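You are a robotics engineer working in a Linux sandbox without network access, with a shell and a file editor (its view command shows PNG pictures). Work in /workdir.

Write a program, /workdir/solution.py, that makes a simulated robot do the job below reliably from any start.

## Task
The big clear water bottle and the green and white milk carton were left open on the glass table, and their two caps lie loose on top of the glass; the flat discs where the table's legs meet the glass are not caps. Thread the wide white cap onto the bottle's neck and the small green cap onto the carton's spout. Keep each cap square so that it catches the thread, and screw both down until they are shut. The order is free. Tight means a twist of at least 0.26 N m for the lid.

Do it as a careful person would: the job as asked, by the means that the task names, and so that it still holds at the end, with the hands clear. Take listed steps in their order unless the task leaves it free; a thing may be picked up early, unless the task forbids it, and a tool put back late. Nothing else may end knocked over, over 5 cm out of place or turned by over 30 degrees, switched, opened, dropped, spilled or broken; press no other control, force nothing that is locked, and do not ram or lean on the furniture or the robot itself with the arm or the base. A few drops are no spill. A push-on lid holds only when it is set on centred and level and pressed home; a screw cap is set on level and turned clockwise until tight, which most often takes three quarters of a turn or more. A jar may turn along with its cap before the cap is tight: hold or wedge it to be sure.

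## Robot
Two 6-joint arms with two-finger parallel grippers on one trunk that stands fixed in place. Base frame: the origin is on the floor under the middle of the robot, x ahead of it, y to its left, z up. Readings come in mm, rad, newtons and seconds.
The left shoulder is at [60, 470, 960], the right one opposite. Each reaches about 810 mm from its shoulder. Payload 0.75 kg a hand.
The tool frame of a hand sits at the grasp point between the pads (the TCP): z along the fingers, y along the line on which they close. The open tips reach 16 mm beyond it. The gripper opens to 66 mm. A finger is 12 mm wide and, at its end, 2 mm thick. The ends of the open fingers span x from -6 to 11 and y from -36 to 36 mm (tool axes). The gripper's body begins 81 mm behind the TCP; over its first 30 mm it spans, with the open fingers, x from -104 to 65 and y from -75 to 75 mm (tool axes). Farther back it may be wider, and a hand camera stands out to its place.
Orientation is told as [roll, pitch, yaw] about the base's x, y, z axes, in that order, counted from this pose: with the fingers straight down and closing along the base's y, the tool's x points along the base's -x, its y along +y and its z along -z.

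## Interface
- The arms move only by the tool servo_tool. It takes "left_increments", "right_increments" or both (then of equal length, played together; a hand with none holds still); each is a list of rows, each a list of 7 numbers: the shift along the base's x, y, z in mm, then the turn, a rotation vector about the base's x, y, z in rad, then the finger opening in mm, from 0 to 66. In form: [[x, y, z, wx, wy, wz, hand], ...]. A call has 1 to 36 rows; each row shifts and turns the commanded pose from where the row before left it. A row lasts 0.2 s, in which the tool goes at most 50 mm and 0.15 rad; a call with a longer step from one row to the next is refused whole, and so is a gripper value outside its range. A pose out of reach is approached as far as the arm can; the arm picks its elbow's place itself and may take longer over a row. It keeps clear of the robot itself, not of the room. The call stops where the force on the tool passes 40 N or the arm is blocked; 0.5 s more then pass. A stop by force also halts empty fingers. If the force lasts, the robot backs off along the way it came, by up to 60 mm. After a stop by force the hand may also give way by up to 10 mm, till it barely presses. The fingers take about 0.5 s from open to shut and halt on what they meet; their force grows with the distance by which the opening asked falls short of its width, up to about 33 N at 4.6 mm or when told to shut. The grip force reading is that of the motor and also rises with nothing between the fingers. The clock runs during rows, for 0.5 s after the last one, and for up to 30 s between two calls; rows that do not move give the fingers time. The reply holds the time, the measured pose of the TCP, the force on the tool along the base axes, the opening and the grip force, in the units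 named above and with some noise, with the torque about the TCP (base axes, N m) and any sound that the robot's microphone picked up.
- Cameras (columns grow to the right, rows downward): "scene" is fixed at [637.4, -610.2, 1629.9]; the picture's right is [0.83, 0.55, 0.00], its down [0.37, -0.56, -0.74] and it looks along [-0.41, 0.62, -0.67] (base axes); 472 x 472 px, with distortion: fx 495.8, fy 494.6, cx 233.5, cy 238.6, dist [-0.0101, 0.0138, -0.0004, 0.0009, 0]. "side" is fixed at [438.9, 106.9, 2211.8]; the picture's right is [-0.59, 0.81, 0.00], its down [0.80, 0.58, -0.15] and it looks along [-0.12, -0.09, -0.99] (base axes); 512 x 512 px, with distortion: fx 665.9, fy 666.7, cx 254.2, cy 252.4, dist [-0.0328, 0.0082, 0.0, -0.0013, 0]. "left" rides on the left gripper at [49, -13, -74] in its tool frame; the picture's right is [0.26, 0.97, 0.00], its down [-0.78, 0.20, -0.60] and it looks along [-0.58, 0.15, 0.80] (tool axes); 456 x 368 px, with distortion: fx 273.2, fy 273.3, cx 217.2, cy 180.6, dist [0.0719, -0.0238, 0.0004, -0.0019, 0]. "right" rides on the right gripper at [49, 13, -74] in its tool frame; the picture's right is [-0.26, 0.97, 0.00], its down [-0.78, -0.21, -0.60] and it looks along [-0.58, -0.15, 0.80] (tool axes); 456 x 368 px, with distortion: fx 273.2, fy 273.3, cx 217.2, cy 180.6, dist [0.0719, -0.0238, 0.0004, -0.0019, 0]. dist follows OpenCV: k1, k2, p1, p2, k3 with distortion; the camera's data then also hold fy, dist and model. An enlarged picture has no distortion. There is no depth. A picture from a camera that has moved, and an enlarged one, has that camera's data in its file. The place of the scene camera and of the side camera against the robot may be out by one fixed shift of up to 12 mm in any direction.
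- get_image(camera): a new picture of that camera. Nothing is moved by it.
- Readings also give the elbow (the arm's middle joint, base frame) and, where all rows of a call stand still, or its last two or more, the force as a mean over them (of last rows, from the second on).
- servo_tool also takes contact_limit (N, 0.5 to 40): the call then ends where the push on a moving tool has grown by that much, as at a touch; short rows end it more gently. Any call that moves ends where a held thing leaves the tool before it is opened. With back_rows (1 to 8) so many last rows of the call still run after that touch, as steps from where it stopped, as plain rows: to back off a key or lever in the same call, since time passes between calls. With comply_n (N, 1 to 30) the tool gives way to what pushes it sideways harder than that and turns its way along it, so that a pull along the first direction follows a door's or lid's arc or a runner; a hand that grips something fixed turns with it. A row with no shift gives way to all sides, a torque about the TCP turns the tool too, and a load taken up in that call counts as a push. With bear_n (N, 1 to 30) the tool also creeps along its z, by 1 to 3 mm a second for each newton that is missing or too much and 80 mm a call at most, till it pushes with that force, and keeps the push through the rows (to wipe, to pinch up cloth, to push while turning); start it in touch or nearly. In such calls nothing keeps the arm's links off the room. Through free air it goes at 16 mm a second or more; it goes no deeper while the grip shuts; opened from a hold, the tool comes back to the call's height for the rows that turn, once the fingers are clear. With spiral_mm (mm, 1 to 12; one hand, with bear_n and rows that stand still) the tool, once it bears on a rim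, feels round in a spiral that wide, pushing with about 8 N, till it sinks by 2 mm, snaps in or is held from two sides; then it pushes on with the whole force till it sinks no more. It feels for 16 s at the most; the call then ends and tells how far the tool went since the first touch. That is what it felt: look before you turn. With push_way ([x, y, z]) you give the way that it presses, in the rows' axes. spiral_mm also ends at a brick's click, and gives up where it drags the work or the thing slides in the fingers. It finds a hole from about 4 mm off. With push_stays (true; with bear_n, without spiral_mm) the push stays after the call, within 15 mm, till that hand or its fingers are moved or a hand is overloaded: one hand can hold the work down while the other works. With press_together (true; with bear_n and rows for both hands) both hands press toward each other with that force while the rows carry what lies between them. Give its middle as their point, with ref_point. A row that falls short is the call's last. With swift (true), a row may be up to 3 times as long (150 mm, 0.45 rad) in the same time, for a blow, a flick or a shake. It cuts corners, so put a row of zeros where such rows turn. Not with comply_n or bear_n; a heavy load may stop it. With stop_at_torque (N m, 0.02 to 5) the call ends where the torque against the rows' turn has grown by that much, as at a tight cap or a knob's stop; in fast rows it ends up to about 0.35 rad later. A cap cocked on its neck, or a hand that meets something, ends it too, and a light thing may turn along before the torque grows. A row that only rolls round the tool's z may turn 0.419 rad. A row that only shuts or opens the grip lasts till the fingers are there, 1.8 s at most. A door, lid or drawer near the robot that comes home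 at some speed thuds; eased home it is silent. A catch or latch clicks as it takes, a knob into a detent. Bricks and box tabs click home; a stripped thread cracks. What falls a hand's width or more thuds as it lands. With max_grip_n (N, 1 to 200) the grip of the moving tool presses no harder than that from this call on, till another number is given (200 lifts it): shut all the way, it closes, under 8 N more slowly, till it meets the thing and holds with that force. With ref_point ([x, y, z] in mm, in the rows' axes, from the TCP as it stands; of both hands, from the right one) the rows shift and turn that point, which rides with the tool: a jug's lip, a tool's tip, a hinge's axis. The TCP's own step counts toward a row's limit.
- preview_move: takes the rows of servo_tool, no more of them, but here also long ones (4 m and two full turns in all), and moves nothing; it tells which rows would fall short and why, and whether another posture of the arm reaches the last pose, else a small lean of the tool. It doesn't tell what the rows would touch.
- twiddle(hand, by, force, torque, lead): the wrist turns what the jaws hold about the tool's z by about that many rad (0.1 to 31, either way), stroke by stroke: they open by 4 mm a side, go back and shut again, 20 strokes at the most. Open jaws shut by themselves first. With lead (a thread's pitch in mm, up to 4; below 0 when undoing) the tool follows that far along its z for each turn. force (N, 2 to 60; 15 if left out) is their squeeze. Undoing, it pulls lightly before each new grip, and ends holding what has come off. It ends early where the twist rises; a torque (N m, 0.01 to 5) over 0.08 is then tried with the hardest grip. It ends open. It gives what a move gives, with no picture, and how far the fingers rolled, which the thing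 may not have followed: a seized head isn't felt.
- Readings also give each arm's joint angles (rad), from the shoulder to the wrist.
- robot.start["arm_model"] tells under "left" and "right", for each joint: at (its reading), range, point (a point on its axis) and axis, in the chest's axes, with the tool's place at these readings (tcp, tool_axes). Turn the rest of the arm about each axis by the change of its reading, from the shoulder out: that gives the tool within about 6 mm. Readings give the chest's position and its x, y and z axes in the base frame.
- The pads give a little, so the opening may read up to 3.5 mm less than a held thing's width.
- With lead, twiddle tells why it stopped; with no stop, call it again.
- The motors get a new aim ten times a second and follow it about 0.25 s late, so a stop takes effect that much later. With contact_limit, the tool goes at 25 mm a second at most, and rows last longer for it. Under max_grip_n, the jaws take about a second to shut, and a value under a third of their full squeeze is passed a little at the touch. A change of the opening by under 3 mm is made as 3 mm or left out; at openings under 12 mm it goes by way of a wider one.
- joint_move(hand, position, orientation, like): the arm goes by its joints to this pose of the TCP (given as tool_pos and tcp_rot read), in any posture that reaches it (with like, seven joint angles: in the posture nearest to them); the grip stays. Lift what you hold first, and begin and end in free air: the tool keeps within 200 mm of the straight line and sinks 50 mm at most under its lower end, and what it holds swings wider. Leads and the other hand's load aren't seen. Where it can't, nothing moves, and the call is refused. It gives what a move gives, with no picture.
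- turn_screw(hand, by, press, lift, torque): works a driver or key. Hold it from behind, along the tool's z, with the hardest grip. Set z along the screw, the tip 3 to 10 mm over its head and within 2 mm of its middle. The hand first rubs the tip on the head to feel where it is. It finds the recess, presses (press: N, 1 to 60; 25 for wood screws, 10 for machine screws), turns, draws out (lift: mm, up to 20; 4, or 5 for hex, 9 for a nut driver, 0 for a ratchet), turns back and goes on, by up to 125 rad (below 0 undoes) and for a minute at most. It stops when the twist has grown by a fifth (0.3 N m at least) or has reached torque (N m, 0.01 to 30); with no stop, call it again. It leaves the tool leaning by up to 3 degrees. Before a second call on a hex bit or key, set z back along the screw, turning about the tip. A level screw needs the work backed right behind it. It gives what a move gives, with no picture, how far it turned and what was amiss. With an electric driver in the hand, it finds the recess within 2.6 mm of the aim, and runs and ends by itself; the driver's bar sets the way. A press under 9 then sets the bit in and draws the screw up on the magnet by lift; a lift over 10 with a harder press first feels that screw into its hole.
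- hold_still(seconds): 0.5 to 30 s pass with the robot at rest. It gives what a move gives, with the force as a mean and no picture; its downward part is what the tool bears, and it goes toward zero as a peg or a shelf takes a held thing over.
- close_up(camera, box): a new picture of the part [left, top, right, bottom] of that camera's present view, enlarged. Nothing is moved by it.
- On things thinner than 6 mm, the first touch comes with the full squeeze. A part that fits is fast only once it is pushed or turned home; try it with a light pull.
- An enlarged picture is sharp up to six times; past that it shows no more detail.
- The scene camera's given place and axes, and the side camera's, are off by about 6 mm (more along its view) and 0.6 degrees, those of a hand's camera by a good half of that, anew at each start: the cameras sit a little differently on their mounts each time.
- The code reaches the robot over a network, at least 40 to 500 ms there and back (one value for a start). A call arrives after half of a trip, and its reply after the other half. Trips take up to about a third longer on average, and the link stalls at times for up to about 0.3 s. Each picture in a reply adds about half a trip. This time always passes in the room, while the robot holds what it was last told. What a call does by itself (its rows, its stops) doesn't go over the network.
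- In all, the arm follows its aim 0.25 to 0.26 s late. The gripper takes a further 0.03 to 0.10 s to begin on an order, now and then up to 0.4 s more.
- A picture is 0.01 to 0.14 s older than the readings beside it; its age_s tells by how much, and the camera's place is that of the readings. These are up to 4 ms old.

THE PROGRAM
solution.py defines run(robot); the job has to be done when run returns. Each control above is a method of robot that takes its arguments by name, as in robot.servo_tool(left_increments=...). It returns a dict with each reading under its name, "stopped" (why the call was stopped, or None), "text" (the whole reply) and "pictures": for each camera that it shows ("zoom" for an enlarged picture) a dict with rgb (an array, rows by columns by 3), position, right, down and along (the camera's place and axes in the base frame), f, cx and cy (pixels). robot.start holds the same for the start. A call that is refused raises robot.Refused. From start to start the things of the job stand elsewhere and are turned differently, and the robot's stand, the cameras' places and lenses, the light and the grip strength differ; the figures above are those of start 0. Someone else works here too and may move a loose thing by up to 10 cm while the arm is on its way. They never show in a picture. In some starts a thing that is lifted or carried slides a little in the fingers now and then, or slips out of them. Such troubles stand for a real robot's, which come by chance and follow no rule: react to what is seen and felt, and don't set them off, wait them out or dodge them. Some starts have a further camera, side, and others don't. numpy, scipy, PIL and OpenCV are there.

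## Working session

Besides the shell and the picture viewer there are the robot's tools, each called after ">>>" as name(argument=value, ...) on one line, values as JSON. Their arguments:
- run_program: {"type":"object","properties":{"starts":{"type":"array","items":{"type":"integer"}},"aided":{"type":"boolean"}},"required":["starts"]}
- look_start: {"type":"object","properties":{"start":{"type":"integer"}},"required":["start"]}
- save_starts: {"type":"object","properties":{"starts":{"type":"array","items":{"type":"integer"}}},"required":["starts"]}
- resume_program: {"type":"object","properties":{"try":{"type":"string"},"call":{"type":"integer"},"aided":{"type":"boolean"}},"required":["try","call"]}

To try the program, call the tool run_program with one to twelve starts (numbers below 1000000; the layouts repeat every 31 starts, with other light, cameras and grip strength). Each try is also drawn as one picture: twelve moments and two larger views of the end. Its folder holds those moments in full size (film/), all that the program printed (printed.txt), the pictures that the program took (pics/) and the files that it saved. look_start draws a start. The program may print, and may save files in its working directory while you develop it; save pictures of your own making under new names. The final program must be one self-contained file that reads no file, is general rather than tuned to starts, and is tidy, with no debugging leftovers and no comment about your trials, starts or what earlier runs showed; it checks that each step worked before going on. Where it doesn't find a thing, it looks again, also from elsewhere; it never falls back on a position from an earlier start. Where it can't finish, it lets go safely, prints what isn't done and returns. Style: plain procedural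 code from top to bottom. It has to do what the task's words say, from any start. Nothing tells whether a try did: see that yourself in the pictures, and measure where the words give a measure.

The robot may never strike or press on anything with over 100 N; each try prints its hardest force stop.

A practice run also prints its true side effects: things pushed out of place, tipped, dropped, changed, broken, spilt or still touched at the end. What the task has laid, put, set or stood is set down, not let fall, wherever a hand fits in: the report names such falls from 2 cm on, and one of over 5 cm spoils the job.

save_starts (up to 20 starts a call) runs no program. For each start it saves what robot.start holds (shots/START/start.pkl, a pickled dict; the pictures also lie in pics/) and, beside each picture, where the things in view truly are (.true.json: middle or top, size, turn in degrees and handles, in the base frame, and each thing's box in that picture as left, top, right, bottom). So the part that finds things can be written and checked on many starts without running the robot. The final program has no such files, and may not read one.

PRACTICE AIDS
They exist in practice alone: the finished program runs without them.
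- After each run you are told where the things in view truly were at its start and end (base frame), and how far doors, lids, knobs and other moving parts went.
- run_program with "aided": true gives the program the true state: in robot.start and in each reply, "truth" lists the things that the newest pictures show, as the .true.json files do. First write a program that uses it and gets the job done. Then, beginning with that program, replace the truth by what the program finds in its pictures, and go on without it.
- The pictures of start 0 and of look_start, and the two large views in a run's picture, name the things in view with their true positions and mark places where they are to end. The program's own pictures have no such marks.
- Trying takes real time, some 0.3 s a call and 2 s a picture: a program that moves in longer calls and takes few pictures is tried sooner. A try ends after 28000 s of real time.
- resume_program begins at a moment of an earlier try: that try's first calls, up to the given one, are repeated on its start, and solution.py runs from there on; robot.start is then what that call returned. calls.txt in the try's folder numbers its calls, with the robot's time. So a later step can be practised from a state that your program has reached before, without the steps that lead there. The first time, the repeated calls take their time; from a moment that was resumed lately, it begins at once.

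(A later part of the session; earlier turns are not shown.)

```bash
cd /workdir && sed -n 1,420p core.py
```

```text
"""Screw the green cap onto the milk carton and the white cap onto the water bottle.

Lengths are in mm and angles in rad, in the base frame. A round thing's place is the middle of its top.
The hand cameras find the things, and also show how the arms truly lie against their readings.
"""
from contextlib import suppress

import cv2
import numpy as np
from scipy.spatial.transform import Rotation

DEG = np.pi / 180
UP = np.array([0.0, 0.0, 1.0])
FINGERS_DOWN = np.diag([-1.0, 1.0, -1.0])
TABLE = 750.0
TABLE_CORNER, CELL, CELLS = np.array([180.0, -400.0]), 2.0, (252, 420)

# The arm: waist, shoulder, elbow, forearm, wrist and roll; at zero it points straight up.
JOINT_AXES = np.eye(3)[[2, 1, 1, 2, 1, 2]]
LOWEST = np.array([-2.0, -1.2, 0.55, -2.9, 0.35, -2.9])
HIGHEST = np.array([2.0, 1.35, 2.6, 2.9, 2.12, 2.9])
PLAY = np.array([2.8, 23.0, 7.0, 2.0, 2.0, 4.0]) / 1000
SAG = np.array([0.0, 24.0, 7.0, 0.0, 0.0, 0.0]) / 1000
FRICTION = np.array([0.7, 3.45, 2.2, 0.13, 0.42, 0.08])
REST_TORQUE = np.array([0.0, 0.8, 0.2, 0.0, 0.0, 0.0])
FINEST = np.array([0.3, 0.6, 0.6, 1.0, 1.0, 2.0]) / 1000
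FINEST_PRESSING = np.array([0.3, 6.0, 3.0, 1.0, 1.0, 2.0]) / 1000
PRESSING_WAY = np.array([0.0, 0.9, 0.0, 0.0, 0.0, 0.0])
ERROR_SPREAD = np.r_[np.array([1.2, 0.4, 0.4, 2.5, 2.0, 2.5]) * DEG, [0.3 * DEG] * 3, [3.5] * 3]
WIDE_OPEN = 66.0
FINGERTIPS = 16.0

# Balls (x, y, z, radius in the tool frame) that cover the gripper's body and one shut finger.
HAND_BALLS = np.array([(0, y, -103, 26) for y in (-52, -18, 18, 52)] + [(48, y, -88, 24) for y in (-16, 16)]
                      + [(-88, 0, -115, 30), (-50, 0, -115, 28), (0, 0, -135, 42), (0, 0, -170, 38), (0, 0, -200, 38)])
FINGER_BALLS = np.array([(0, 1, 10, 6), (2, 6, -12, 11), (3, 12, -35, 17), (3, 16, -60, 22)])
FINGER_CORNERS = np.array([(x, y, 17) for x in (-7, 7) for y in (0, 3)] + [(x, y, -52) for x in (-18, 25) for y in (0, 35)])
DECK_FRONT, DECK_TOP = 205.0, 833.0
ABOVE_CAPS = 1010.0
PARKED = np.array([240.0, 0.0, 200.0])

# Poses of the left hand (x, y, z, lean and roll in degrees) that overlook the table; the right one mirrors them.
LOOKOUTS = [(260, 90, 1300, 40, -140), (290, 150, 1340, 50, -150), (410, 330, 1310, 55, 150),
            (240, 440, 1330, 40, 160), (270, 420, 1350, 50, -160)]

# Views of a neck, in degrees: the hand's least lean, its azimuth from the arm's, and its roll.
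STUDIES = [(0, 0, 130), (35, 25, 60), (0, 0, -130), (35, -25, -30), (0, 0, 0)]

# An outline is that of a stack of circles (radius, height), across which a colour measure falls (1) or rises (-1).
WHITE_CAP = {"outlines": [([(22.7, -28.1), (22.7, -1.1), (21.4, 0.0)], "white", 1)], "height": TABLE + 28.2, "bright": True}
GREEN_CAP = {"outlines": [([(13.55, -11.8), (12.85, -1.7), (11.7, 0.0)], "green", 1)], "height": TABLE + 11.3}
COLLAR = {"outlines": [([(22.75, -2.0), (22.75, -0.4)], "white", 1), ([(19.8, 0.0)], "white", -1)], "height": TABLE + 260.6}
SPOUT = {"outlines": [([(16.15, -10.1)], "white", 1), ([(16.15, -10.1)], "green", -1), ([(9.4, 0.0)], "white", -1)],
         "height": TABLE + 232.7}
CAPPED_SPOUT = {"outlines": GREEN_CAP["outlines"] + [([(16.15, -14.6)], "white", 1)], "height": TABLE + 237.0, "visible": 0.7}
CAPPED_BOTTLE = {"outlines": WHITE_CAP["outlines"] + [([(22.75, -34.0), (22.7, -1.1), (21.4, 0.0)], "white", 1)],
                 "height": TABLE + 292.5, "reversed": 0.6}

# body: upright prisms (half side of a square, rounding, top) that cover the vessel.
# rim: the mouth's height over the neck's mark.
# sink: how far the cap drops over the mouth before it is turned. pinch: where along the tool's z the cap is held.
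# tip_gap: how far the fingertips stay above the cap's foot; rise: how much higher they take it on the neck.
# shut_twist: the twist (N m) at the end of the thread. boxy: the top is square. light: one hand may lift the vessel.
CARTON = {"name": "the green cap on the carton", "cap": GREEN_CAP, "neck": SPOUT, "capped": CAPPED_SPOUT,
          "cap_height": 11.8, "cap_width": 26.0, "body": [(30, 6, 978), (0, 16, 992)], "rim": 0.0, "sink": 5.5, "tip": 20 * DEG,
          "opening": 45.0, "pinch": 11.0, "tip_gap": 1.5, "rise": 2.5, "shut_twist": 0.29, "hardest_at": 18 * DEG, "boxy": True, "light": True}
BOTTLE = {"name": "the white cap on the bottle", "cap": WHITE_CAP, "neck": COLLAR, "capped": CAPPED_BOTTLE,
          "cap_height": 28.5, "cap_width": 45.0, "body": [(0, 75, 955), (0, 58, 975), (0, 42, 995), (0, 24, 1046)],
          "rim": 28.0, "sink": 23.0, "tip": 15 * DEG, "opening": WIDE_OPEN, "pinch": 3.0, "tip_gap": 4.0, "rise": 0.0,
          "shut_twist": 0.52, "hardest_at": 56 * DEG, "boxy": False, "light": False}
BOX_TOP = TABLE + 221.0
MAP_STEPS = np.arange(-55, 55.1, 0.5)

# The way of a cap's foot onto the mouth: how far toward its low side, how high over the mouth, and which share of its tip.
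HOOK = [(4.0, 10.0, 1.0), (4.0, 0.5, 1.0), (-3.5, -1.5, 1.0), (-3.5, -4.5, 1.0), (-3.0, -6.0, 0.5), (-2.0, -7.5, 0.0)]

# Tries at setting a cap on: the offset from the measured mouth, and how far short of its full depth it may stay.
SEATINGS = [((0, 0, 0), 2.5), ((0, 0, -2), 3.0), ((0, 3, 0), 3.5), ((0, -3, 0), 3.5), ((0, 0, 2), 5.0)]
THREAD, FREE_RUN, CAUGHT = 270 * DEG, 240 * DEG, 70 * DEG
THREAD_DEPTH = 3.0
EASED, LIGHT_PRESS, HARD_PRESS, HARDEST_PRESS = 2.0, 6.0, 22.0, 27.0
TIGHT = 0.26
EASY_ELBOW = 1.0
EASY_REACH, LONGEST_SHIFT = 490.0, 25.0
TEST_LIFT = 18.0
ATTEMPTS = 4
IN_SIGHT = np.array([8.0, 0.0, 95.0])
BACK_OFF = 45.0
HEIGHT_SPREAD = 2.0
FAR_EDGE, NEAR_EDGE = 0.06, 0.2


class Trouble(Exception):
    """A step did not work; the text tells which."""


# ---------------------------------------------------------------- geometry and kinematics

def rotation(vector):
    return cv2.Rodrigues(np.asarray(vector, float))[0]


def turn_between(start, end):
    """The rotation vector that turns one pose into the other."""
    return Rotation.from_matrix(end[:3, :3] @ start[:3, :3].T).as_rotvec()


def wrapped(angle, period=2 * np.pi):
    return (angle + period / 2) % period - period / 2


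def pose(position, matrix):
    result = np.eye(4)
    result[:3, :3], result[:3, 3] = matrix, position
    return result


def carried(frame, points):
    """Points given in a frame, in the axes that the frame itself is given in."""
    return np.asarray(points, float) @ frame[:3, :3].T + frame[:3, 3]


def shifted(frame, shift):
    return pose(frame[:3, 3] + shift, frame[:3, :3])


def tool_pose(position, azimuth, lean, roll=0.0):
    """The tool with its fingers leaning from straight down toward the azimuth."""
    return pose(position, rotation(UP * azimuth) @ rotation([0, -lean, 0]) @ FINGERS_DOWN @ rotation(UP * roll))


def bearing(arm, place):
    """The azimuth from the arm's shoulder to a place."""
    return np.arctan2(place[1] - arm["shoulder"][1], place[0] - arm["shoulder"][0])


def forward(arm, angles):
    """The tool's pose and the axes and places of the joints at these joint angles."""
    place, turn, axes, places = arm["shoulder"], np.eye(3), [], []
    for axis, angle, length in zip(JOINT_AXES, angles, arm["links"]):
        axes.append(turn @ axis)
        places.append(place)
        turn = turn @ rotation(axis * angle)
        place = place + length * turn[:, 2]
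    return pose(place, turn), np.array(axes), np.array(places)


def inverse(arm, tool):
    """The joint angles that give this pose; out of reach, the elbow comes out straight."""
    _, upper, fore, _, hand, _ = arm["links"]
    wrist = tool[:3, 3] - hand * tool[:3, 2] - arm["shoulder"]
    elbow = np.arccos(np.clip((wrist @ wrist - upper ** 2 - fore ** 2) / (2 * upper * fore), -1, 1))
    waist = np.arctan2(wrist[1], wrist[0])
    shoulder = np.arctan2(np.hypot(*wrist[:2]), wrist[2]) - np.arctan2(fore * np.sin(elbow), upper + fore * np.cos(elbow))
    rest = (rotation(UP * waist) @ rotation([0, shoulder + elbow, 0])).T @ tool[:3, :3]
    return np.array([waist, shoulder, elbow, np.arctan2(rest[1, 2], rest[0, 2]),
                     np.arccos(np.clip(rest[2, 2], -1, 1)), np.arctan2(rest[2, 1], -rest[2, 0])])


def make_arm(start, name):
    model = start["arm_model"][name]
    points = np.array([model["point"][1], model["point"][3], model["point"][5], model["tcp"]])
    upper, fore, hand = np.linalg.norm(np.diff(points, axis=0), axis=1)
    arm = {
        "name": name,
        "side": 1 if name == "left" else -1,
        "shoulder": points[0] + start["chest position"],
        "links": [0, upper, fore, 0, hand, 0],
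        "error": np.zeros(len(ERROR_SPREAD)),
        "opening": WIDE_OPEN,
        "press": 0.0,
        "held": None,
        "views": [],
        "marks": [],
    }
    take_readings(arm, start)
    arm["mount"] = np.linalg.inv(forward(arm, arm["angles"])[0]) @ camera_pose(start["pictures"][name])
    arm["lens"] = make_view(start["pictures"][name], arm)
    return arm


def take_readings(arm, reply):
    """Note the joint angles, the grip, and from the motors' torques how far each joint trails its command."""
    name = arm["name"]
    turn = Rotation.from_euler("xyz", reply[name + "_tcp_rot"]).as_matrix()
    arm["angles"] = inverse(arm, pose(reply[name + "_tool_pos"], turn @ FINGERS_DOWN))
    for key in ("width", "grasp_force", "force", "moment"):
        arm[key] = np.array(reply[f"{name}_{key}"])
    _, axes, places = forward(arm, arm["angles"])
    friction = arm["force"] - UP * arm["press"]
    torques = np.r_[np.cross(axes[:3], places[4] - places[:3]) @ friction / 1000, axes[3:] @ arm["moment"]]
    arm["lag"] = PLAY * (REST_TORQUE - torques) / FRICTION + pressing_lag(arm, arm["angles"], arm["press"])


def pressing_lag(arm, angles, press):
    """How far the joints' commands must lead for the tool to press straight down with this force."""
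    tool, axes, places = forward(arm, angles)
    return PLAY / FRICTION * -np.cross(axes, tool[:3, 3] - places)[:, 2] * press / 1000


def camera_pose(picture):
    axes = np.array([picture["right"], picture["down"], picture["along"]]).T
    return pose(picture["position"], Rotation.from_matrix(axes).as_matrix())


def true_tool(arm, angles=None):
    """Where the tool truly is at these joint readings, or at the present ones."""
    return forward(arm, (arm["angles"] if angles is None else angles) + arm["error"][:6])[0]


def true_camera(arm, angles):
    return true_tool(arm, angles) @ pose(arm["error"][9:], rotation(arm["error"][6:9])) @ arm["mount"]


def readings_at(arm, tool):
    """What the joints read when the tool truly has this pose."""
    return inverse(arm, tool) - arm["error"][:6]
# ---------------------------------------------------------------- pictures

def project(view, points):
    """Pixels of points in the base frame; points behind the camera go far outside the picture."""
    local = (np.asarray(points, float) - view["pose"][:3, 3]) @ view["pose"][:3, :3]
    depth = np.maximum(local[..., 2], 1e-3)
    x, y = local[..., 0] / depth, local[..., 1] / depth
    k1, k2, p1, p2, _ = view["dist"]
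    square = np.minimum(x * x + y * y, 1.5)
    radial = 1 + k1 * square + k2 * square ** 2
    x, y = x * (radial + 2 * p1 * y + 2 * p2 * x) + p2 * square, y * (radial + 2 * p2 * x + 2 * p1 * y) + p1 * square
    return np.clip(np.stack([view["cx"] + view["f"] * x, view["cy"] + view["fy"] * y], -1), -1e4, 1e4)


def rays(view, pixels):
    """Unit rays through pixels, in the camera's axes."""
    lens = np.array([[view["f"], 0, view["cx"]], [0, view["fy"], view["cy"]], [0, 0, 1]])
    flat = cv2.undistortPoints(np.asarray(pixels, float).reshape(-1, 1, 2), lens, view["dist"]).reshape(-1, 2)
    result = np.c_[flat, np.ones(len(flat))]
    return result / np.linalg.norm(result, axis=1)[:, None]


def along_ray(view, point, height):
    """Where the ray from the camera through a point meets this height."""
    camera = view["pose"][:3, 3]
    return camera + (point - camera) * (height - camera[2]) / (point[2] - camera[2])


def sample(image, pixels, outside=np.nan):
    pixels = np.asarray(pixels, np.float32)
    return cv2.remap(image, pixels[..., 0], pixels[..., 1], cv2.INTER_LINEAR,
                     borderMode=cv2.BORDER_CONSTANT, borderValue=outside)


def make_view(picture, arm):
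    """A hand camera's picture with its best known pose, its colour measures and the part that fingers and cap leave free."""
    view = {key: picture[key] for key in ("rgb", "f", "cx", "cy")}
    view["fy"] = picture.get("fy", picture["f"])
    view["dist"] = np.array(picture.get("dist", np.zeros(5)), float)
    view["angles"], view["pose"] = arm["angles"], true_camera(arm, arm["angles"])
    rgb = cv2.GaussianBlur(picture["rgb"].astype(np.float32), (0, 0), 0.7)
    view["white"] = np.log(rgb.min(2) + 12)
    view["green"] = np.log(rgb[..., 1] + 12) - np.log((rgb[..., 0] + rgb[..., 2]) / 2 + 12)
    view["free"] = np.ones(rgb.shape[:2], np.float32)
    tool, held = true_tool(arm), arm["held"]
    in_the_way = [carried(tool, (FINGER_CORNERS + [0, arm["width"] / 2, 0]) * [1, side, 1]) for side in (1, -1)]
    if held:
        circles = [(radius + 2, height) for radius, height in held["shape"]["outlines"][0][0]]
        in_the_way.append(outline(view, carried(tool, held["centre"]), tool[:3, :3] @ held["axis"], circles)[0])
    for corners in in_the_way:
        cv2.fillConvexPoly(view["free"], cv2.convexHull(project(view, corners).astype(np.int32)), 0.0)
    return view


def straight_edges(view):
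    """For each straight edge, the normal of the plane through it and the camera, and its length in pixels."""
    grey = np.log(view["rgb"].astype(np.float32).mean(2) + 8)
    grey = np.clip(128 + 250 * (grey - cv2.GaussianBlur(grey, (0, 0), 12)), 0, 255).astype(np.uint8)
    found = cv2.createLineSegmentDetector(cv2.LSD_REFINE_STD, 0.8, 0.6, 1.5).detect(grey)[0]
    if found is None:
        return np.zeros((0, 3)), np.zeros(0)
    ends = found.reshape(-1, 2, 2)
    length = np.linalg.norm(ends[:, 0] - ends[:, 1], axis=1)
    free = cv2.erode(view["free"], np.ones((25, 25)))
    normals = np.cross(rays(view, ends[:, 0]), rays(view, ends[:, 1]))
    keep = (length > 16) & (sample(free, ends.mean(1)[None], 0.0)[0] > 0.5)
    return normals[keep] / np.linalg.norm(normals[keep], axis=1)[:, None], length[keep]


def outline(view, centre, axis, circles, count=90):
    """Points along the outline of a stack of circles, and the outward directions there in the picture."""
    across = np.cross(axis, [0.0, 1.0, 0.0])
    across /= np.linalg.norm(across)
    turn = np.linspace(0, 2 * np.pi, 120, endpoint=False)[:, None]
    ring = np.cos(turn) * across + np.sin(turn) * np.cross(axis, across)
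    points = np.vstack([centre + radius * ring + height * axis for radius, height in circles])
    pixels = project(view, points)
    order = cv2.convexHull(pixels.astype(np.float32), returnPoints=False).ravel()
    order = np.r_[order, order[0]]
    steps = np.diff(pixels[order], axis=0)
    along = np.r_[0, np.cumsum(np.linalg.norm(steps, axis=1))]
    places = (np.arange(count) + 0.5) / count * along[-1]
    spots = np.stack([np.interp(places, along, points[order, k]) for k in range(3)], 1)
    tangent = steps[np.clip(np.searchsorted(along, places) - 1, 0, len(steps) - 1)]
    return spots, tangent[:, ::-1] * [1, -1] / (np.linalg.norm(tangent, axis=1)[:, None] + 1e-9)


def radius_of(shape):
    return max(radius for circles, _, _ in shape["outlines"] for radius, _ in circles)


def pixel_scale(view, point):
    """Pixels for each mm at this point."""
    return view["f"] / max((point - view["pose"][:3, 3]) @ view["pose"][:3, 2], 20.0)


def edge_directions(view, measure, blur, clear_step):
    """The picture of the ways in which a colour measure falls off, of length near one where it does so by a clear step."""
    image = cv2.GaussianBlur(view[measure], (0, 0), blur)
    fall = -np.dstack([cv2.Sobel(image, cv2.CV_32F, *way) for way in ((1, 0), (0, 1))]) * np.float32(blur / 3)
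    return fall / np.sqrt((fall ** 2).sum(2) + clear_step ** 2)[..., None] * view["free"][..., None]


def outline_scores(view, shape, middle, offsets, axis, directions):
    """How well the picture's edges follow the shape's outlines at each of these small offsets from the middle."""
    shifts = project(view, middle + offsets) - project(view, middle)
    total = 0.0
    for circles, measure, sign in shape["outlines"]:
        points, normals = outline(view, middle, axis, circles, 36)
        fall = sample(directions[measure], project(view, points) + shifts[:, None], 0.0)
        agreement = sign * (fall[..., 0] * normals[:, 0] + fall[..., 1] * normals[:, 1])
        total = total + (agreement ** 2 * np.maximum(agreement, -shape.get("reversed", -0.3) * agreement)).mean(1)
    return total / len(shape["outlines"])


def square_grid(steps, first, second):
    return (steps[:, None, None] * first + steps[None, :, None] * second).reshape(-1, 3)


def search_near(view, shape, guess, span, rise, axis=UP, normal=UP):
    """Where the shape best matches the picture, within `span` mm of the guess and `rise` mm of it along the normal."""
    blur = max(0.6 * pixel_scale(view, guess), 0.8)
    directions = {measure: edge_directions(view, measure, blur, NEAR_EDGE) for _, measure, _ in shape["outlines"]}
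    ray = (guess - view["pose"][:3, 3]) / np.linalg.norm(guess - view["pose"][:3, 3])
    offsets = square_grid(np.arange(-span, span + 0.1, 0.7), *view["pose"][:3, :2].T)
    middles = guess + np.linspace(-span, span, 11)[:, None] * ray
    scores = np.array([outline_scores(view, shape, middle, offsets, axis, directions) for middle in middles])
    shifts = middles[:, None] + offsets - guess
    scores *= 1 - 0.06 * (shifts ** 2).sum(2) / span ** 2
    scores[np.abs(shifts @ normal) > rise] = -np.inf
    return guess + shifts[np.unravel_index(scores.argmax(), scores.shape)]


def table_scores(view, shape, height):
    """How well the shape matches the picture at this height over each cell of the table."""
    directions = {measure: edge_directions(view, measure, 0.8, FAR_EDGE) for _, measure, _ in shape["outlines"]}
    brightness = np.clip(cv2.GaussianBlur(view["white"], (0, 0), 2) - np.median(view["white"]), 0, 1.2)
    offsets, centre = square_grid(CELL * np.arange(-10, 11), *np.eye(3)[:2]), np.array([view["cx"], view["cy"]])
    scores = np.zeros(CELLS, np.float32)
    for row in range(10, CELLS[0], 21):
        for column in range(10, CELLS[1], 21):
            middle = np.r_[TABLE_CORNER + CELL * np.array([row, column]), height]
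            if np.all(np.abs(project(view, middle) - centre) < 1.15 * centre):
                block = outline_scores(view, shape, middle, offsets, UP, directions)
                if shape.get("bright"):
                    block = block * sample(brightness, project(view, middle + offsets)[None], 0.0)
                scores[row - 10:row + 11, column - 10:column + 11] = block.reshape(21, 21)
    return scores


def search_table(views, shape, height):
    """The likely places of the shape at this height, the best first."""
    near = cv2.getStructuringElement(cv2.MORPH_ELLIPSE, (9, 9))
    maps = [cv2.dilate(np.maximum(table_scores(view, shape, height), 0) ** 2, near) for view in views]
    total, found = cv2.GaussianBlur(sum(maps), (0, 0), 1.5), []
    least = 0.6 * total.max()
    while len(found) < 3 and total.max() >= least:
        cell = np.unravel_index(total.argmax(), total.shape)
        found.append(np.r_[TABLE_CORNER + CELL * np.array(cell), height])
        cv2.circle(total, (int(cell[1]), int(cell[0])), 15, 0.0, -1)
    return found


def green_from_above(view, place):
    """The picture's green measure as a map of the carton's top about this place; it is blank where the view is not free."""
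    grid = np.r_[place[:2], BOX_TOP] + square_grid(MAP_STEPS, *np.eye(3)[:2])
    pixels = project(view, grid).reshape(len(MAP_STEPS), -1, 2)
    return cv2.GaussianBlur(sample(np.where(view["free"] > 0.5, view["green"], np.nan), pixels), (0, 0), 1.5)


def map_difference(first, second):
    """How much two green maps differ, at the best of their small shifts against each other."""
    first, second, shifts = np.clip(first, 0, 0.4), np.clip(second, 0, 0.4), range(-10, 11, 2)
    return min(np.nanmean(np.abs(first - np.roll(second, (down, right), (0, 1)))) for down in shifts for right in shifts)


def square_facing(view, place):
    """Which way the sides of the carton's top face, up to quarter turns; None where they are not seen."""
    slope_x, slope_y = np.nan_to_num(np.gradient(green_from_above(view, place)))
    steep = (np.hypot(slope_x, slope_y) / 0.03) ** 4
    weight = steep / (steep + 1) * (np.abs(np.hypot(*np.meshgrid(MAP_STEPS, MAP_STEPS)) - 40) < 14)
    votes = np.histogram(np.arctan2(slope_y, slope_x) % (90 * DEG), 90, (0, 90 * DEG), weights=weight)[0]
    ways = (np.arange(90) + 0.5) * DEG
    votes = np.exp(20 * (np.cos(4 * (ways[:, None] - ways)) - 1)) @ votes
    return ways[votes.argmax()] if votes.max() > 450 else None


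def edge_profiles(view, shape, centre, axis, steps, blur):
    """The shape's outline points, and how steeply its colour measure falls off at steps (mm) across each."""
    scale = pixel_scale(view, centre)
    gap = max(blur * scale, 0.7)
    all_points, all_normals, falls = [], [], []
    for circles, measure, sign in shape["outlines"]:
        points, normals = outline(view, centre, axis, circles)
        image = cv2.GaussianBlur(view[measure], (0, 0), 0.6 * gap)
        image[view["free"] < 0.5] = np.nan
        pixels = project(view, points)[:, None] + (steps * scale)[None, :, None] * normals[:, None]
        fall = sign * (sample(image, pixels - gap * normals[:, None]) - sample(image, pixels + gap * normals[:, None]))
        falls.append(np.maximum(fall, -shape.get("reversed", 0.0) * fall))
        all_points.append(points)
        all_normals.append(normals)
    return np.vstack(all_points), np.vstack(all_normals), np.vstack(falls), scale
```

```bash
cd /workdir && sed -n 420,860p core.py
```

```text
def fit_shape(view, shape, centre, spread, axis=UP, normal=UP, tip_spread=1e-5):
    """Fit a round thing's outlines to the picture's edges, from a guess that is good to a few mm.

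    Along the normal the guess is good to `spread`, and about the normal the axis is good to `tip_spread`.
    Gives the centre, its covariance, the axis, and which share of the outline matched.
    """
    guess, state, first_axis = np.array(centre, float), np.zeros(4), axis
    prior = np.diag(np.array([10.0, 10.0, 10.0, tip_spread]) ** -2)
    prior[:3, :3] += np.outer(normal, normal) * (spread ** -2 - prior[0, 0])
    for width in (2.0, 1.4, 1.0, 0.7, 0.7):
        steps = np.linspace(-1.5 * width, 1.5 * width, 61)
        points, normals, falls, scale = edge_profiles(view, shape, centre, axis, steps, max(0.12 * width, 0.2))
        seen = ~np.isnan(falls[:, 30])
        falls = np.nan_to_num(falls)
        peaks = np.zeros_like(falls)
        peaks[:, 1:-1] = (falls[:, 1:-1] > falls[:, :-2]) & (falls[:, 1:-1] >= falls[:, 2:])
        peaks *= np.tanh(np.maximum(falls - 0.02, 0) / 0.15) * falls / (falls.max(1, keepdims=True) + 1e-6)
        moves = [*np.eye(3), np.cross(normal, points - centre)]
        slope = np.stack([((project(view, points + 0.01 * move) - project(view, points)) * normals).sum(1) for move in moves], 1)
        slope /= 0.01 * scale
        change, noise = np.zeros(4), max(0.25 * width, 0.7 / scale)
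        for tolerance in noise * np.array([3, 2, 1.5, 1, 1, 1]):
            weight = peaks * np.exp(-0.5 * ((steps - (slope @ change)[:, None]) / tolerance) ** 2)
            best, weight = weight.argmax(1), weight.max(1)
            information = slope.T @ (slope * weight[:, None]) / (3 * noise) ** 2 + prior
            change = np.linalg.solve(information, slope.T @ (weight * steps[best]) / (3 * noise) ** 2 - prior @ state)
        state += change
        centre, axis = guess + state[:3], rotation(state[3] * normal) @ first_axis
    return {"centre": centre, "axis": axis, "spread": np.linalg.inv(information)[:3, :3],
            "match": (weight > 0.2).sum() / max(seen.sum(), 1) / shape.get("visible", 1.0), "seen": seen.mean()}


# ---------------------------------------------------------------- calibration of arm and hand camera

def error_effects(arm, angles):
    """For each of the arm's errors, the turn that it gives the camera and the shift that it gives at the base's origin."""
    tool, axes, places = forward(arm, angles + arm["error"][:6])
    turns = np.vstack([axes, tool[:3, :3].T, np.zeros((3, 3))])
    shifts = np.vstack([np.cross(places, axes), np.cross(tool[:3, 3], tool[:3, :3].T), tool[:3, :3].T])
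    return turns, shifts


def edge_terms(arm, view, tolerance):
    """For each edge and each axis of the room that it may run along: its miss, the miss's slope by turns, its weight."""
    normals, lengths = view["edges"]
    normals = normals @ true_camera(arm, view["angles"])[:3, :3].T
    edge, way = np.nonzero(np.abs(normals) < tolerance)
    return normals[edge, way], np.cross(normals[edge], np.eye(3)[way]), lengths[edge] / 100


def level_arm(arm):
    """Find the joints' offsets roughly, from the room's straight edges being level or plumb."""
    arm["error"][:] = 0
    terms = [edge_terms(arm, view, 10 * DEG) for view in arm["views"]]
    miss, length = (np.concatenate([term[k] for term in terms]) for k in (0, 2))
    slope = np.vstack([term[1] @ forward(arm, view["angles"])[1].T for term, view in zip(terms, arm["views"])])
    squares = (slope[:, :, None] * slope[:, None, :]).reshape(-1, 36)
    spread = ERROR_SPREAD[:6]
    offsets = np.random.default_rng(0).normal(size=(300, 6)) * spread
    for noise in np.repeat([1.5, 1.0, 0.7, 0.5, 0.35], 5) * DEG:
        weight = length * np.exp(-0.5 * ((miss + offsets @ slope.T) / noise) ** 2)
        information = (weight @ squares).reshape(-1, 6, 6) + np.diag((noise / spread) ** 2)
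        offsets = np.linalg.solve(information, -((weight * miss) @ slope)[..., None])[..., 0]
    arm["error"][:6] = offsets[np.argmax(weight.sum(1) - 0.1 * ((offsets / spread) ** 2).sum(1))]


def calibrate(arm):
    """Fit the joints' offsets, the camera's seat and the places of the marks to all that this hand's camera has seen."""
    count, marks = len(ERROR_SPREAD), arm["marks"]
    for noise in np.array([0.6, 0.45, 0.35, 0.3, 0.3, 0.3]) * DEG:
        information = np.zeros((count + 3 * len(marks),) * 2)
        pull = np.zeros(len(information))
        information[:count, :count] = np.diag(ERROR_SPREAD ** -2)
        pull[:count] = -arm["error"] / ERROR_SPREAD ** 2
        for view in arm["views"]:
            miss, slope, length = edge_terms(arm, view, 4 * noise)
            weighted = slope.T * length * np.exp(-0.5 * (miss / noise) ** 2) / (0.3 * DEG) ** 2
            turns = error_effects(arm, view["angles"])[0]
            share = turns @ np.linalg.inv(np.eye(3) + weighted @ slope * (0.2 * DEG) ** 2)
            information[:count, :count] += share @ weighted @ slope @ turns.T
            pull[:count] -= share @ weighted @ miss
        for number, mark in enumerate(marks):
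            first = count + 3 * number
            information[first:first + 3, first:first + 3] += np.diag([1e-6, 1e-6, 1 / HEIGHT_SPREAD ** 2])
            pull[first + 2] += (mark["shape"]["height"] - mark["place"][2]) / HEIGHT_SPREAD ** 2
            for angles, local, spread in mark["sightings"]:
                camera = true_camera(arm, angles)
                seen = carried(camera, local)
                turns, shifts = error_effects(arm, angles)
                slope = np.zeros((3, len(pull)))
                slope[:, :count], slope[:, first:first + 3] = (np.cross(turns, seen) + shifts).T, -np.eye(3)
                wobble = 0.3 ** 2 + (0.003 * np.linalg.norm(local)) ** 2
                weight = np.linalg.inv(camera[:3, :3] @ spread @ camera[:3, :3].T + wobble * np.eye(3))
                miss = seen - mark["place"]
                weight = weight / (1 + miss @ weight @ miss / 8)
                information += slope.T @ weight @ slope
                pull -= slope.T @ weight @ miss
        step = np.linalg.solve(information, pull)
        arm["error"] += step[:count]
        for mark, shift in zip(marks, step[count:].reshape(-1, 3)):
            mark["place"] = mark["place"] + shift


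def add_sighting(mark, view, fit):
    turn = view["pose"][:3, :3]
    mark["sightings"].append((view["angles"], (fit["centre"] - view["pose"][:3, 3]) @ turn, turn.T @ fit["spread"] @ turn))


# ---------------------------------------------------------------- motion

def clearance(arm, angles, obstacles, opening):
    """The least gap between the arm and the table, the robot's deck and upright prisms."""
    tool, _, places = forward(arm, angles + arm["error"][:6])
    fingers = [(FINGER_BALLS + [0, opening / 2, 0, 0]) * [1, side, 1, 1] for side in (1, -1)]
    balls = np.vstack(fingers + [HAND_BALLS])
    points = np.vstack([carried(tool, balls[:, :3]), np.linspace(places[4], places[2], 8)])
    radii = np.r_[balls[:, 3], [34] * 8]
    gaps = [np.hypot(np.maximum(points[:, 0] - DECK_FRONT, 0), np.maximum(points[:, 2] - DECK_TOP, 0)) - radii,
            (points[:, 2] - TABLE - radii)[2 * len(FINGER_BALLS):]]
    for place, turn, half, rounding, top in obstacles:
        aside = np.linalg.norm(np.maximum(np.abs((points - place) @ turn[:, :2]) - half, 0), axis=1) - rounding
        gaps.append(np.hypot(np.maximum(aside, 0), np.maximum(points[:, 2] - top, 0)) - radii)
    return np.concatenate(gaps).min()


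def room_at(arm, tool, obstacles, opening=WIDE_OPEN):
    """The arm's clearance with the tool at this pose, or minus infinity where it does not reach it."""
    angles = readings_at(arm, tool)
    if np.any(angles < LOWEST) or np.any(angles > HIGHEST):
        return -np.inf
    return clearance(arm, angles, obstacles, opening)


def send(robot, arm, rows, press=0.0, **options):
    """Play rows of six steps with the arm's present opening, in as many calls as they take; tell why they stopped."""
    rows = [[*map(float, row), float(arm["opening"])] for row in rows]
    for first in range(0, len(rows), 36):
        reply = robot.servo_tool(**{arm["name"] + "_increments": rows[first:first + 36]}, **options)
        arm["press"] = 0.0 if reply["stopped"] else press
        take_readings(arm, reply)
        if reply["stopped"]:
            return reply["stopped"]
    return None


def rows_through(arm, path, press=0.0, rest=2):
    """Rows that take the joints through these readings, with the play taken up wherever a joint turns back."""
    aim, command, rows = arm["angles"], arm["angles"] + arm["lag"] - SAG, []
    way = PRESSING_WAY if press else np.clip(arm["lag"] / PLAY, -1, 1)
    for angles in path:
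        moves = np.abs(angles - aim) > (FINEST_PRESSING if press else FINEST)
        way, aim = np.where(moves, 0.9 * np.sign(angles - aim), way), np.where(moves, angles, aim)
        before, command = forward(arm, command)[0], aim + PLAY * way + pressing_lag(arm, aim, press) - SAG
        after = forward(arm, command)[0]
        shift, turn = after[:3, 3] - before[:3, 3], turn_between(before, after)
        parts = int(max(np.linalg.norm(shift) / (15 if press else 49), np.linalg.norm(turn) / 0.147)) + 1
        rows += [np.r_[shift, turn] / parts] * parts
    return rows + [np.zeros(6)] * rest


def follow(robot, arm, path, press=0.0, rest=2):
    """Take the joints through these readings. Their friction alone can trip the force stop, so it may do so twice."""
    for _ in range(3):
        stopped = send(robot, arm, rows_through(arm, path, press, rest), press)
        if not stopped:
            return
        if arm["held"] and arm["width"] < arm["held"]["width"] - 5:
            raise Trouble("the cap slipped out of the fingers")
        path = path[np.argmin(np.linalg.norm(np.array(path) - arm["angles"], axis=1)):]
    raise Trouble(f"the {arm['name']} arm was stopped: {stopped}")


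def joint_line(arm, start, end):
    """Readings from the start to the end in even steps that fit in a row."""
    tools = [forward(arm, angles)[0] for angles in np.linspace(start, end, 7)]
    rows = max(max(np.linalg.norm(b[:3, 3] - a[:3, 3]) / 40, np.linalg.norm(turn_between(a, b)) / 0.135) for a, b in zip(tools, tools[1:]))
    return list(np.linspace(start, end, int(6 * rows) + 2)[1:])


def straight_line(arm, start, end, step):
    """Readings that take the tool straight from one true pose to another."""
    shift, turn = end[:3, 3] - start[:3, 3], turn_between(start, end)
    count = int(max(np.linalg.norm(shift) / step, np.linalg.norm(turn) / 0.1)) + 1
    return [readings_at(arm, pose(start[:3, 3] + part * shift, rotation(part * turn) @ start[:3, :3]))
            for part in np.linspace(0, 1, count + 1)[1:]]


def move(robot, arm, goal, step=25):
    follow(robot, arm, straight_line(arm, true_tool(arm), goal, step))


def at_height(tool, height):
    """The pose raised to this height, if it is lower."""
    return shifted(tool, UP * max(height - tool[2, 3], 0))


def travel(robot, arm, goal, obstacles):
    """Go up from the table, over the things with the shoulder lifted as far as they ask, and down to the goal."""
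    here = true_tool(arm)
    way_out = straight_line(arm, here, at_height(here, ABOVE_CAPS), 25) if here[2, 3] < ABOVE_CAPS else [arm["angles"]]
    entry = at_height(goal, ABOVE_CAPS)
    start, end = way_out[-1], readings_at(arm, entry)
    margin = min(35, clearance(arm, start, obstacles, arm["opening"]), clearance(arm, end, obstacles, arm["opening"])) - 3
    for lift in np.arange(0, 0.7, 0.1):
        raised = np.array([0, -lift, 0, 0, 0, 0])
        across = joint_line(arm, start + raised, end + raised)
        if min(clearance(arm, angles, obstacles, arm["opening"]) for angles in across) > margin:
            break
    path = way_out + joint_line(arm, start, start + raised) + across + joint_line(arm, end + raised, end)
    follow(robot, arm, path)
    if goal[2, 3] < ABOVE_CAPS:
        settle(robot, arm, entry, 2.0, 15.0)
    if np.linalg.norm(true_tool(arm)[:3, 3] - goal[:3, 3]) > 12:
        move(robot, arm, goal)


def settle(robot, arm, goal, aside, upright):
    """Nudge the tool till it is within these distances of the goal, by the joints with the least play that can do it."""
    tolerance = np.array([aside, aside, upright, DEG, DEG, 2 * DEG])
    for _ in range(8):
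        tool, axes, places = forward(arm, arm["angles"] + arm["error"][:6])
        miss = np.r_[goal[:3, 3] - tool[:3, 3], turn_between(tool, goal)] / tolerance
        if max(np.hypot(*miss[:2]), abs(miss[2]), np.hypot(*miss[3:5]), abs(miss[5])) < 1:
            return True
        effects = np.c_[np.cross(axes, tool[:3, 3] - places), axes].T / tolerance[:, None]
        for joints in ([0, 3, 4, 5], [0, 2, 3, 4, 5], [0, 1, 2, 3, 4, 5]):
            step = np.zeros(6)
            step[joints] = np.linalg.lstsq(effects[:, joints], miss, rcond=None)[0]
            if np.abs(effects @ step - miss).max() < 0.7:
                break
        follow(robot, arm, [arm["angles"] + 0.85 * step], rest=1)
    return False


def set_opening(robot, arm, opening):
    arm["opening"] = opening
    send(robot, arm, [np.zeros(6)] * 3)


# ---------------------------------------------------------------- looking

def look(robot, arm):
    """A new picture of the hand's camera, whose straight edges are kept for the calibration."""
    view = make_view(robot.get_image(camera=arm["name"])["pictures"][arm["name"]], arm)
    arm["views"].append({"angles": view["angles"], "edges": straight_edges(view)})
    return view


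def look_closely(robot, arm, place, radius):
    """An enlarged picture of what lies within the radius of a place, or None where that is out of view."""
    whole = dict(arm["lens"], pose=true_camera(arm, arm["angles"]))
    size = np.array(whole["rgb"].shape[1::-1], float)
    middle = project(whole, place)
    if np.any(middle < 0) or np.any(middle > size):
        return None
    half = size / 2 * np.clip(radius * pixel_scale(whole, place) / (size[1] / 2), 1 / 6, 0.95)
    middle = np.clip(middle, half, size - half)
    reply = robot.close_up(camera=arm["name"], box=[int(edge) for edge in np.r_[middle - half, middle + half]])
    return make_view(reply["pictures"]["zoom"], arm)


def lookout(arm, number):
    x, y, z, lean, roll = LOOKOUTS[number]
    place = (x, y * arm["side"], z)
    return tool_pose(place, bearing(arm, place), lean * DEG, roll * DEG * arm["side"])


def park(robot, arm, obstacles):
    goal = tool_pose(arm["shoulder"] + PARKED, 0, 0)
    if np.linalg.norm(goal[:3, 3] - true_tool(arm)[:3, 3]) > 40:
        travel(robot, arm, goal, obstacles)


def survey(robot, arm, obstacles, count):
    """Pictures of the table from above, with the arm levelled by them."""
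    views = []
    for number in range(count):
        travel(robot, arm, lookout(arm, number), obstacles)
        if not arm["held"] and arm["opening"] < WIDE_OPEN:
            set_opening(robot, arm, WIDE_OPEN)
        views.append(look(robot, arm))
    if not arm["marks"]:
        level_arm(arm)
    calibrate(arm)
    for view in views:
        view["pose"] = true_camera(arm, view["angles"])
    return views


def measure(robot, arm, shape, guess, span, known_height=False):
    """Fit the shape in an enlarged picture, within `span` mm of the guess; None where it is not there."""
    view = look_closely(robot, arm, guess - 5 * UP, 1.25 * radius_of(shape) + span + 5)
    if view is None:
        return None
    rise = 3.0 if known_height else span / 2 + 2
    fit = fit_shape(view, shape, search_near(view, shape, guess, span, rise), 1.5 if known_height else 10.0)
    fit["view"] = view
    return fit if fit["match"] > 0.4 and fit["seen"] > 0.3 and abs(fit["centre"][2] - guess[2]) < rise + 2 else None


def sight(robot, arm, mark, span):
    """Measure a mark once more and improve the calibration by it; gives the fit, or None where it is not there."""
    fit = measure(robot, arm, mark["shape"], mark["place"], span)
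    if fit is None:
        return None
    add_sighting(mark, fit["view"], fit)
    if not any(mark is known for known in arm["marks"]):
        arm["marks"].append(mark)
    calibrate(arm)
    fit["centre"] = carried(true_camera(arm, fit["view"]["angles"]), mark["sightings"][-1][1])
    fit["view"]["pose"] = true_camera(arm, fit["view"]["angles"])
    return fit


def new_mark(shape, place):
    return {"shape": shape, "place": np.array(place, float), "sightings": []}


def sighting_pose(place, azimuth, lean, roll=0.0):
    """The tool's pose that has this place well in the camera's view, clear of the fingers and of a held cap."""
    tool = tool_pose(place, azimuth, lean, roll)
    return shifted(tool, -tool[:3, :3] @ IN_SIGHT)


def study_neck(robot, arm, shape, guess, obstacles):
    """Look at a neck from several sides, which also shows how the camera sits on the hand."""
    mark = new_mark(shape, guess)
    for least_lean, swing, roll in STUDIES:
        azimuth = bearing(arm, mark["place"]) + swing * DEG
        poses = [sighting_pose(mark["place"], azimuth, lean * DEG, roll * DEG * arm["side"]) for lean in range(least_lean, 70, 5)]
        poses = [tool for tool in poses if room_at(arm, tool, obstacles) > 25]
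        if poses:
            travel(robot, arm, poses[0], obstacles)
            look(robot, arm)
            sight(robot, arm, mark, 25 if not mark["sightings"] else 12)
    if len(mark["sightings"]) < 3:
        raise Trouble("the neck was not seen well enough")
    return mark


# ---------------------------------------------------------------- planning

def bodies(*jobs):
    """Upright prisms (place, axes, half side, rounding, top) that cover the vessels; round ones where it is not known how they face."""
    return [(job["place"], np.eye(3), 0, rounding + half * 2 ** 0.5, top) if job["facing"] is None
            else (job["place"], rotation(UP * job["facing"]), half, rounding, top) for job in jobs for half, rounding, top in job["body"]]


def seated_top(job, neck):
    """Where the cap's top is when the cap has dropped over this neck."""
    return neck + UP * (job["rim"] - job["sink"] + job["cap_height"])


def grip_pose(job, top, azimuth, lean):
    """The tool's pose that pinches a level cap with its top here, as low as the fingertips may go."""
    hang = (FINGERTIPS - job["pinch"]) * np.cos(lean) + 6 * abs(np.sin(lean))
    tool = tool_pose(top - UP * (job["cap_height"] - job["tip_gap"] - hang), azimuth, lean)
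    return shifted(tool, -job["pinch"] * tool[:3, 2])


def backed_off(tool, distance=BACK_OFF):
    return shifted(tool, -distance * tool[:3, 2])


def pick_room(arm, job, top, azimuth, lean, obstacles):
    """The least clearance on the way down to a cap on the table."""
    grip = grip_pose(job, top, azimuth, lean)
    hover = backed_off(grip)
    way = [grip] + [at_height(hover, height) for height in np.linspace(hover[2, 3], ABOVE_CAPS, 6)]
    return min(room_at(arm, tool, obstacles, job["opening"]) for tool in way)


def stroke_range(arm, job, tops, lean, obstacles):
    """The first and last azimuth of the longest clockwise stroke with a cap at these places, and the elbow's best bend in it.

    The stroke begins where the elbow is well bent, since the arm makes no fine moves when it is stretched.
    """
    azimuths = bearing(arm, tops[0]) + np.arange(180, -181, -5) * DEG
    free = [all(room_at(arm, grip_pose(job, top, azimuth, lean), obstacles, job["opening"]) > 8 for top in tops) for azimuth in azimuths]
    changes = np.flatnonzero(np.diff(np.r_[0, free, 0])).reshape(-1, 2)
    if not len(changes):
        return 0.0, 0.0, 0.0
    azimuths = azimuths[slice(*changes[np.argmax(changes[:, 1] - changes[:, 0])])]
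    elbows = np.array([readings_at(arm, grip_pose(job, tops[0], azimuth, lean))[2] for azimuth in azimuths])
    return azimuths[np.argmax(elbows >= min(EASY_ELBOW, elbows.max() - 0.05))], azimuths[-1], elbows.max()


def seating_range(arm, job, lean, obstacles):
    """The stroke range for a cap that comes from above the mouth down onto the neck."""
    top = seated_top(job, job["place"])
    return stroke_range(arm, job, [top, top + UP * (job["sink"] + 12)], lean, obstacles)


def plan_pick(arm, job, top, other):
    """The best way to take the cap so that it can be set on the neck: its merit, azimuth and lean."""
    best = (-np.inf, 0.0, 0.0)
    for lean in np.array([0, -10, 15, -20, 20, 25, 30, 35, 40, 45, 50]) * DEG:
        first, last, elbow = seating_range(arm, job, lean, bodies(other))
        if first - last < (CAUGHT if job["light"] else 30 * DEG):
            continue
        azimuths = np.arange(0, 360, 10) * DEG
        rooms = np.array([pick_room(arm, job, top, azimuth, lean, bodies(job, other)) for azimuth in azimuths])
        rooms = np.where(np.isfinite(np.roll(rooms, 1) + np.roll(rooms, -1)), rooms, rooms - 10)
        merit = min(rooms.max(), 18) - abs(lean) / DEG / 5 - 5 * (lean != 0) - 60 * max(EASY_ELBOW + 0.05 - elbow, 0)
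        best = max(best, (merit, azimuths[rooms.argmax()], lean))
    return best


def plan_strokes(arm, job, other):
    """The first and last azimuth and the lean of the strokes that turn the seated cap, as upright as the elbow allows."""
    choices = []
    for lean in np.array([0, 15, 20, 25, 30, 35, 40, 45, 50, 55]) * DEG:
        first, last, elbow = stroke_range(arm, job, [job["place"] + job["rise"] * UP], lean, bodies(other))
        merit = min(elbow, 1.15) + min(first - last, 85 * DEG) / 2 + 0.5 * (lean == 0) - lean / 5
        if first - last >= 30 * DEG:
            choices.append((merit, first, last, lean))
    if not choices:
        raise Trouble("the cap on the neck is out of reach")
    return max(choices)[1:]


# ---------------------------------------------------------------- taking a cap and setting it on

def held_top(arm):
    return carried(true_tool(arm), arm["held"]["centre"])


def cap_pose(arm, top, azimuth):
    """The tool's pose that holds the cap level with its top here."""
    turn = tool_pose(top, azimuth, arm["held"]["lean"])[:3, :3]
    turn = rotation(np.cross(turn @ arm["held"]["axis"], UP)) @ turn
    return pose(top - turn @ arm["held"]["centre"], turn)


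def fit_held(robot, arm, span):
    """Fit the held cap in a new picture, within `span` mm of where it was; it can slide and tip only along the pads."""
    held, tool = arm["held"], true_tool(arm)
    view = look_closely(robot, arm, held_top(arm) - 5 * UP, 1.25 * radius_of(held["shape"]) + span + 5)
    view["free"][:] = 1
```

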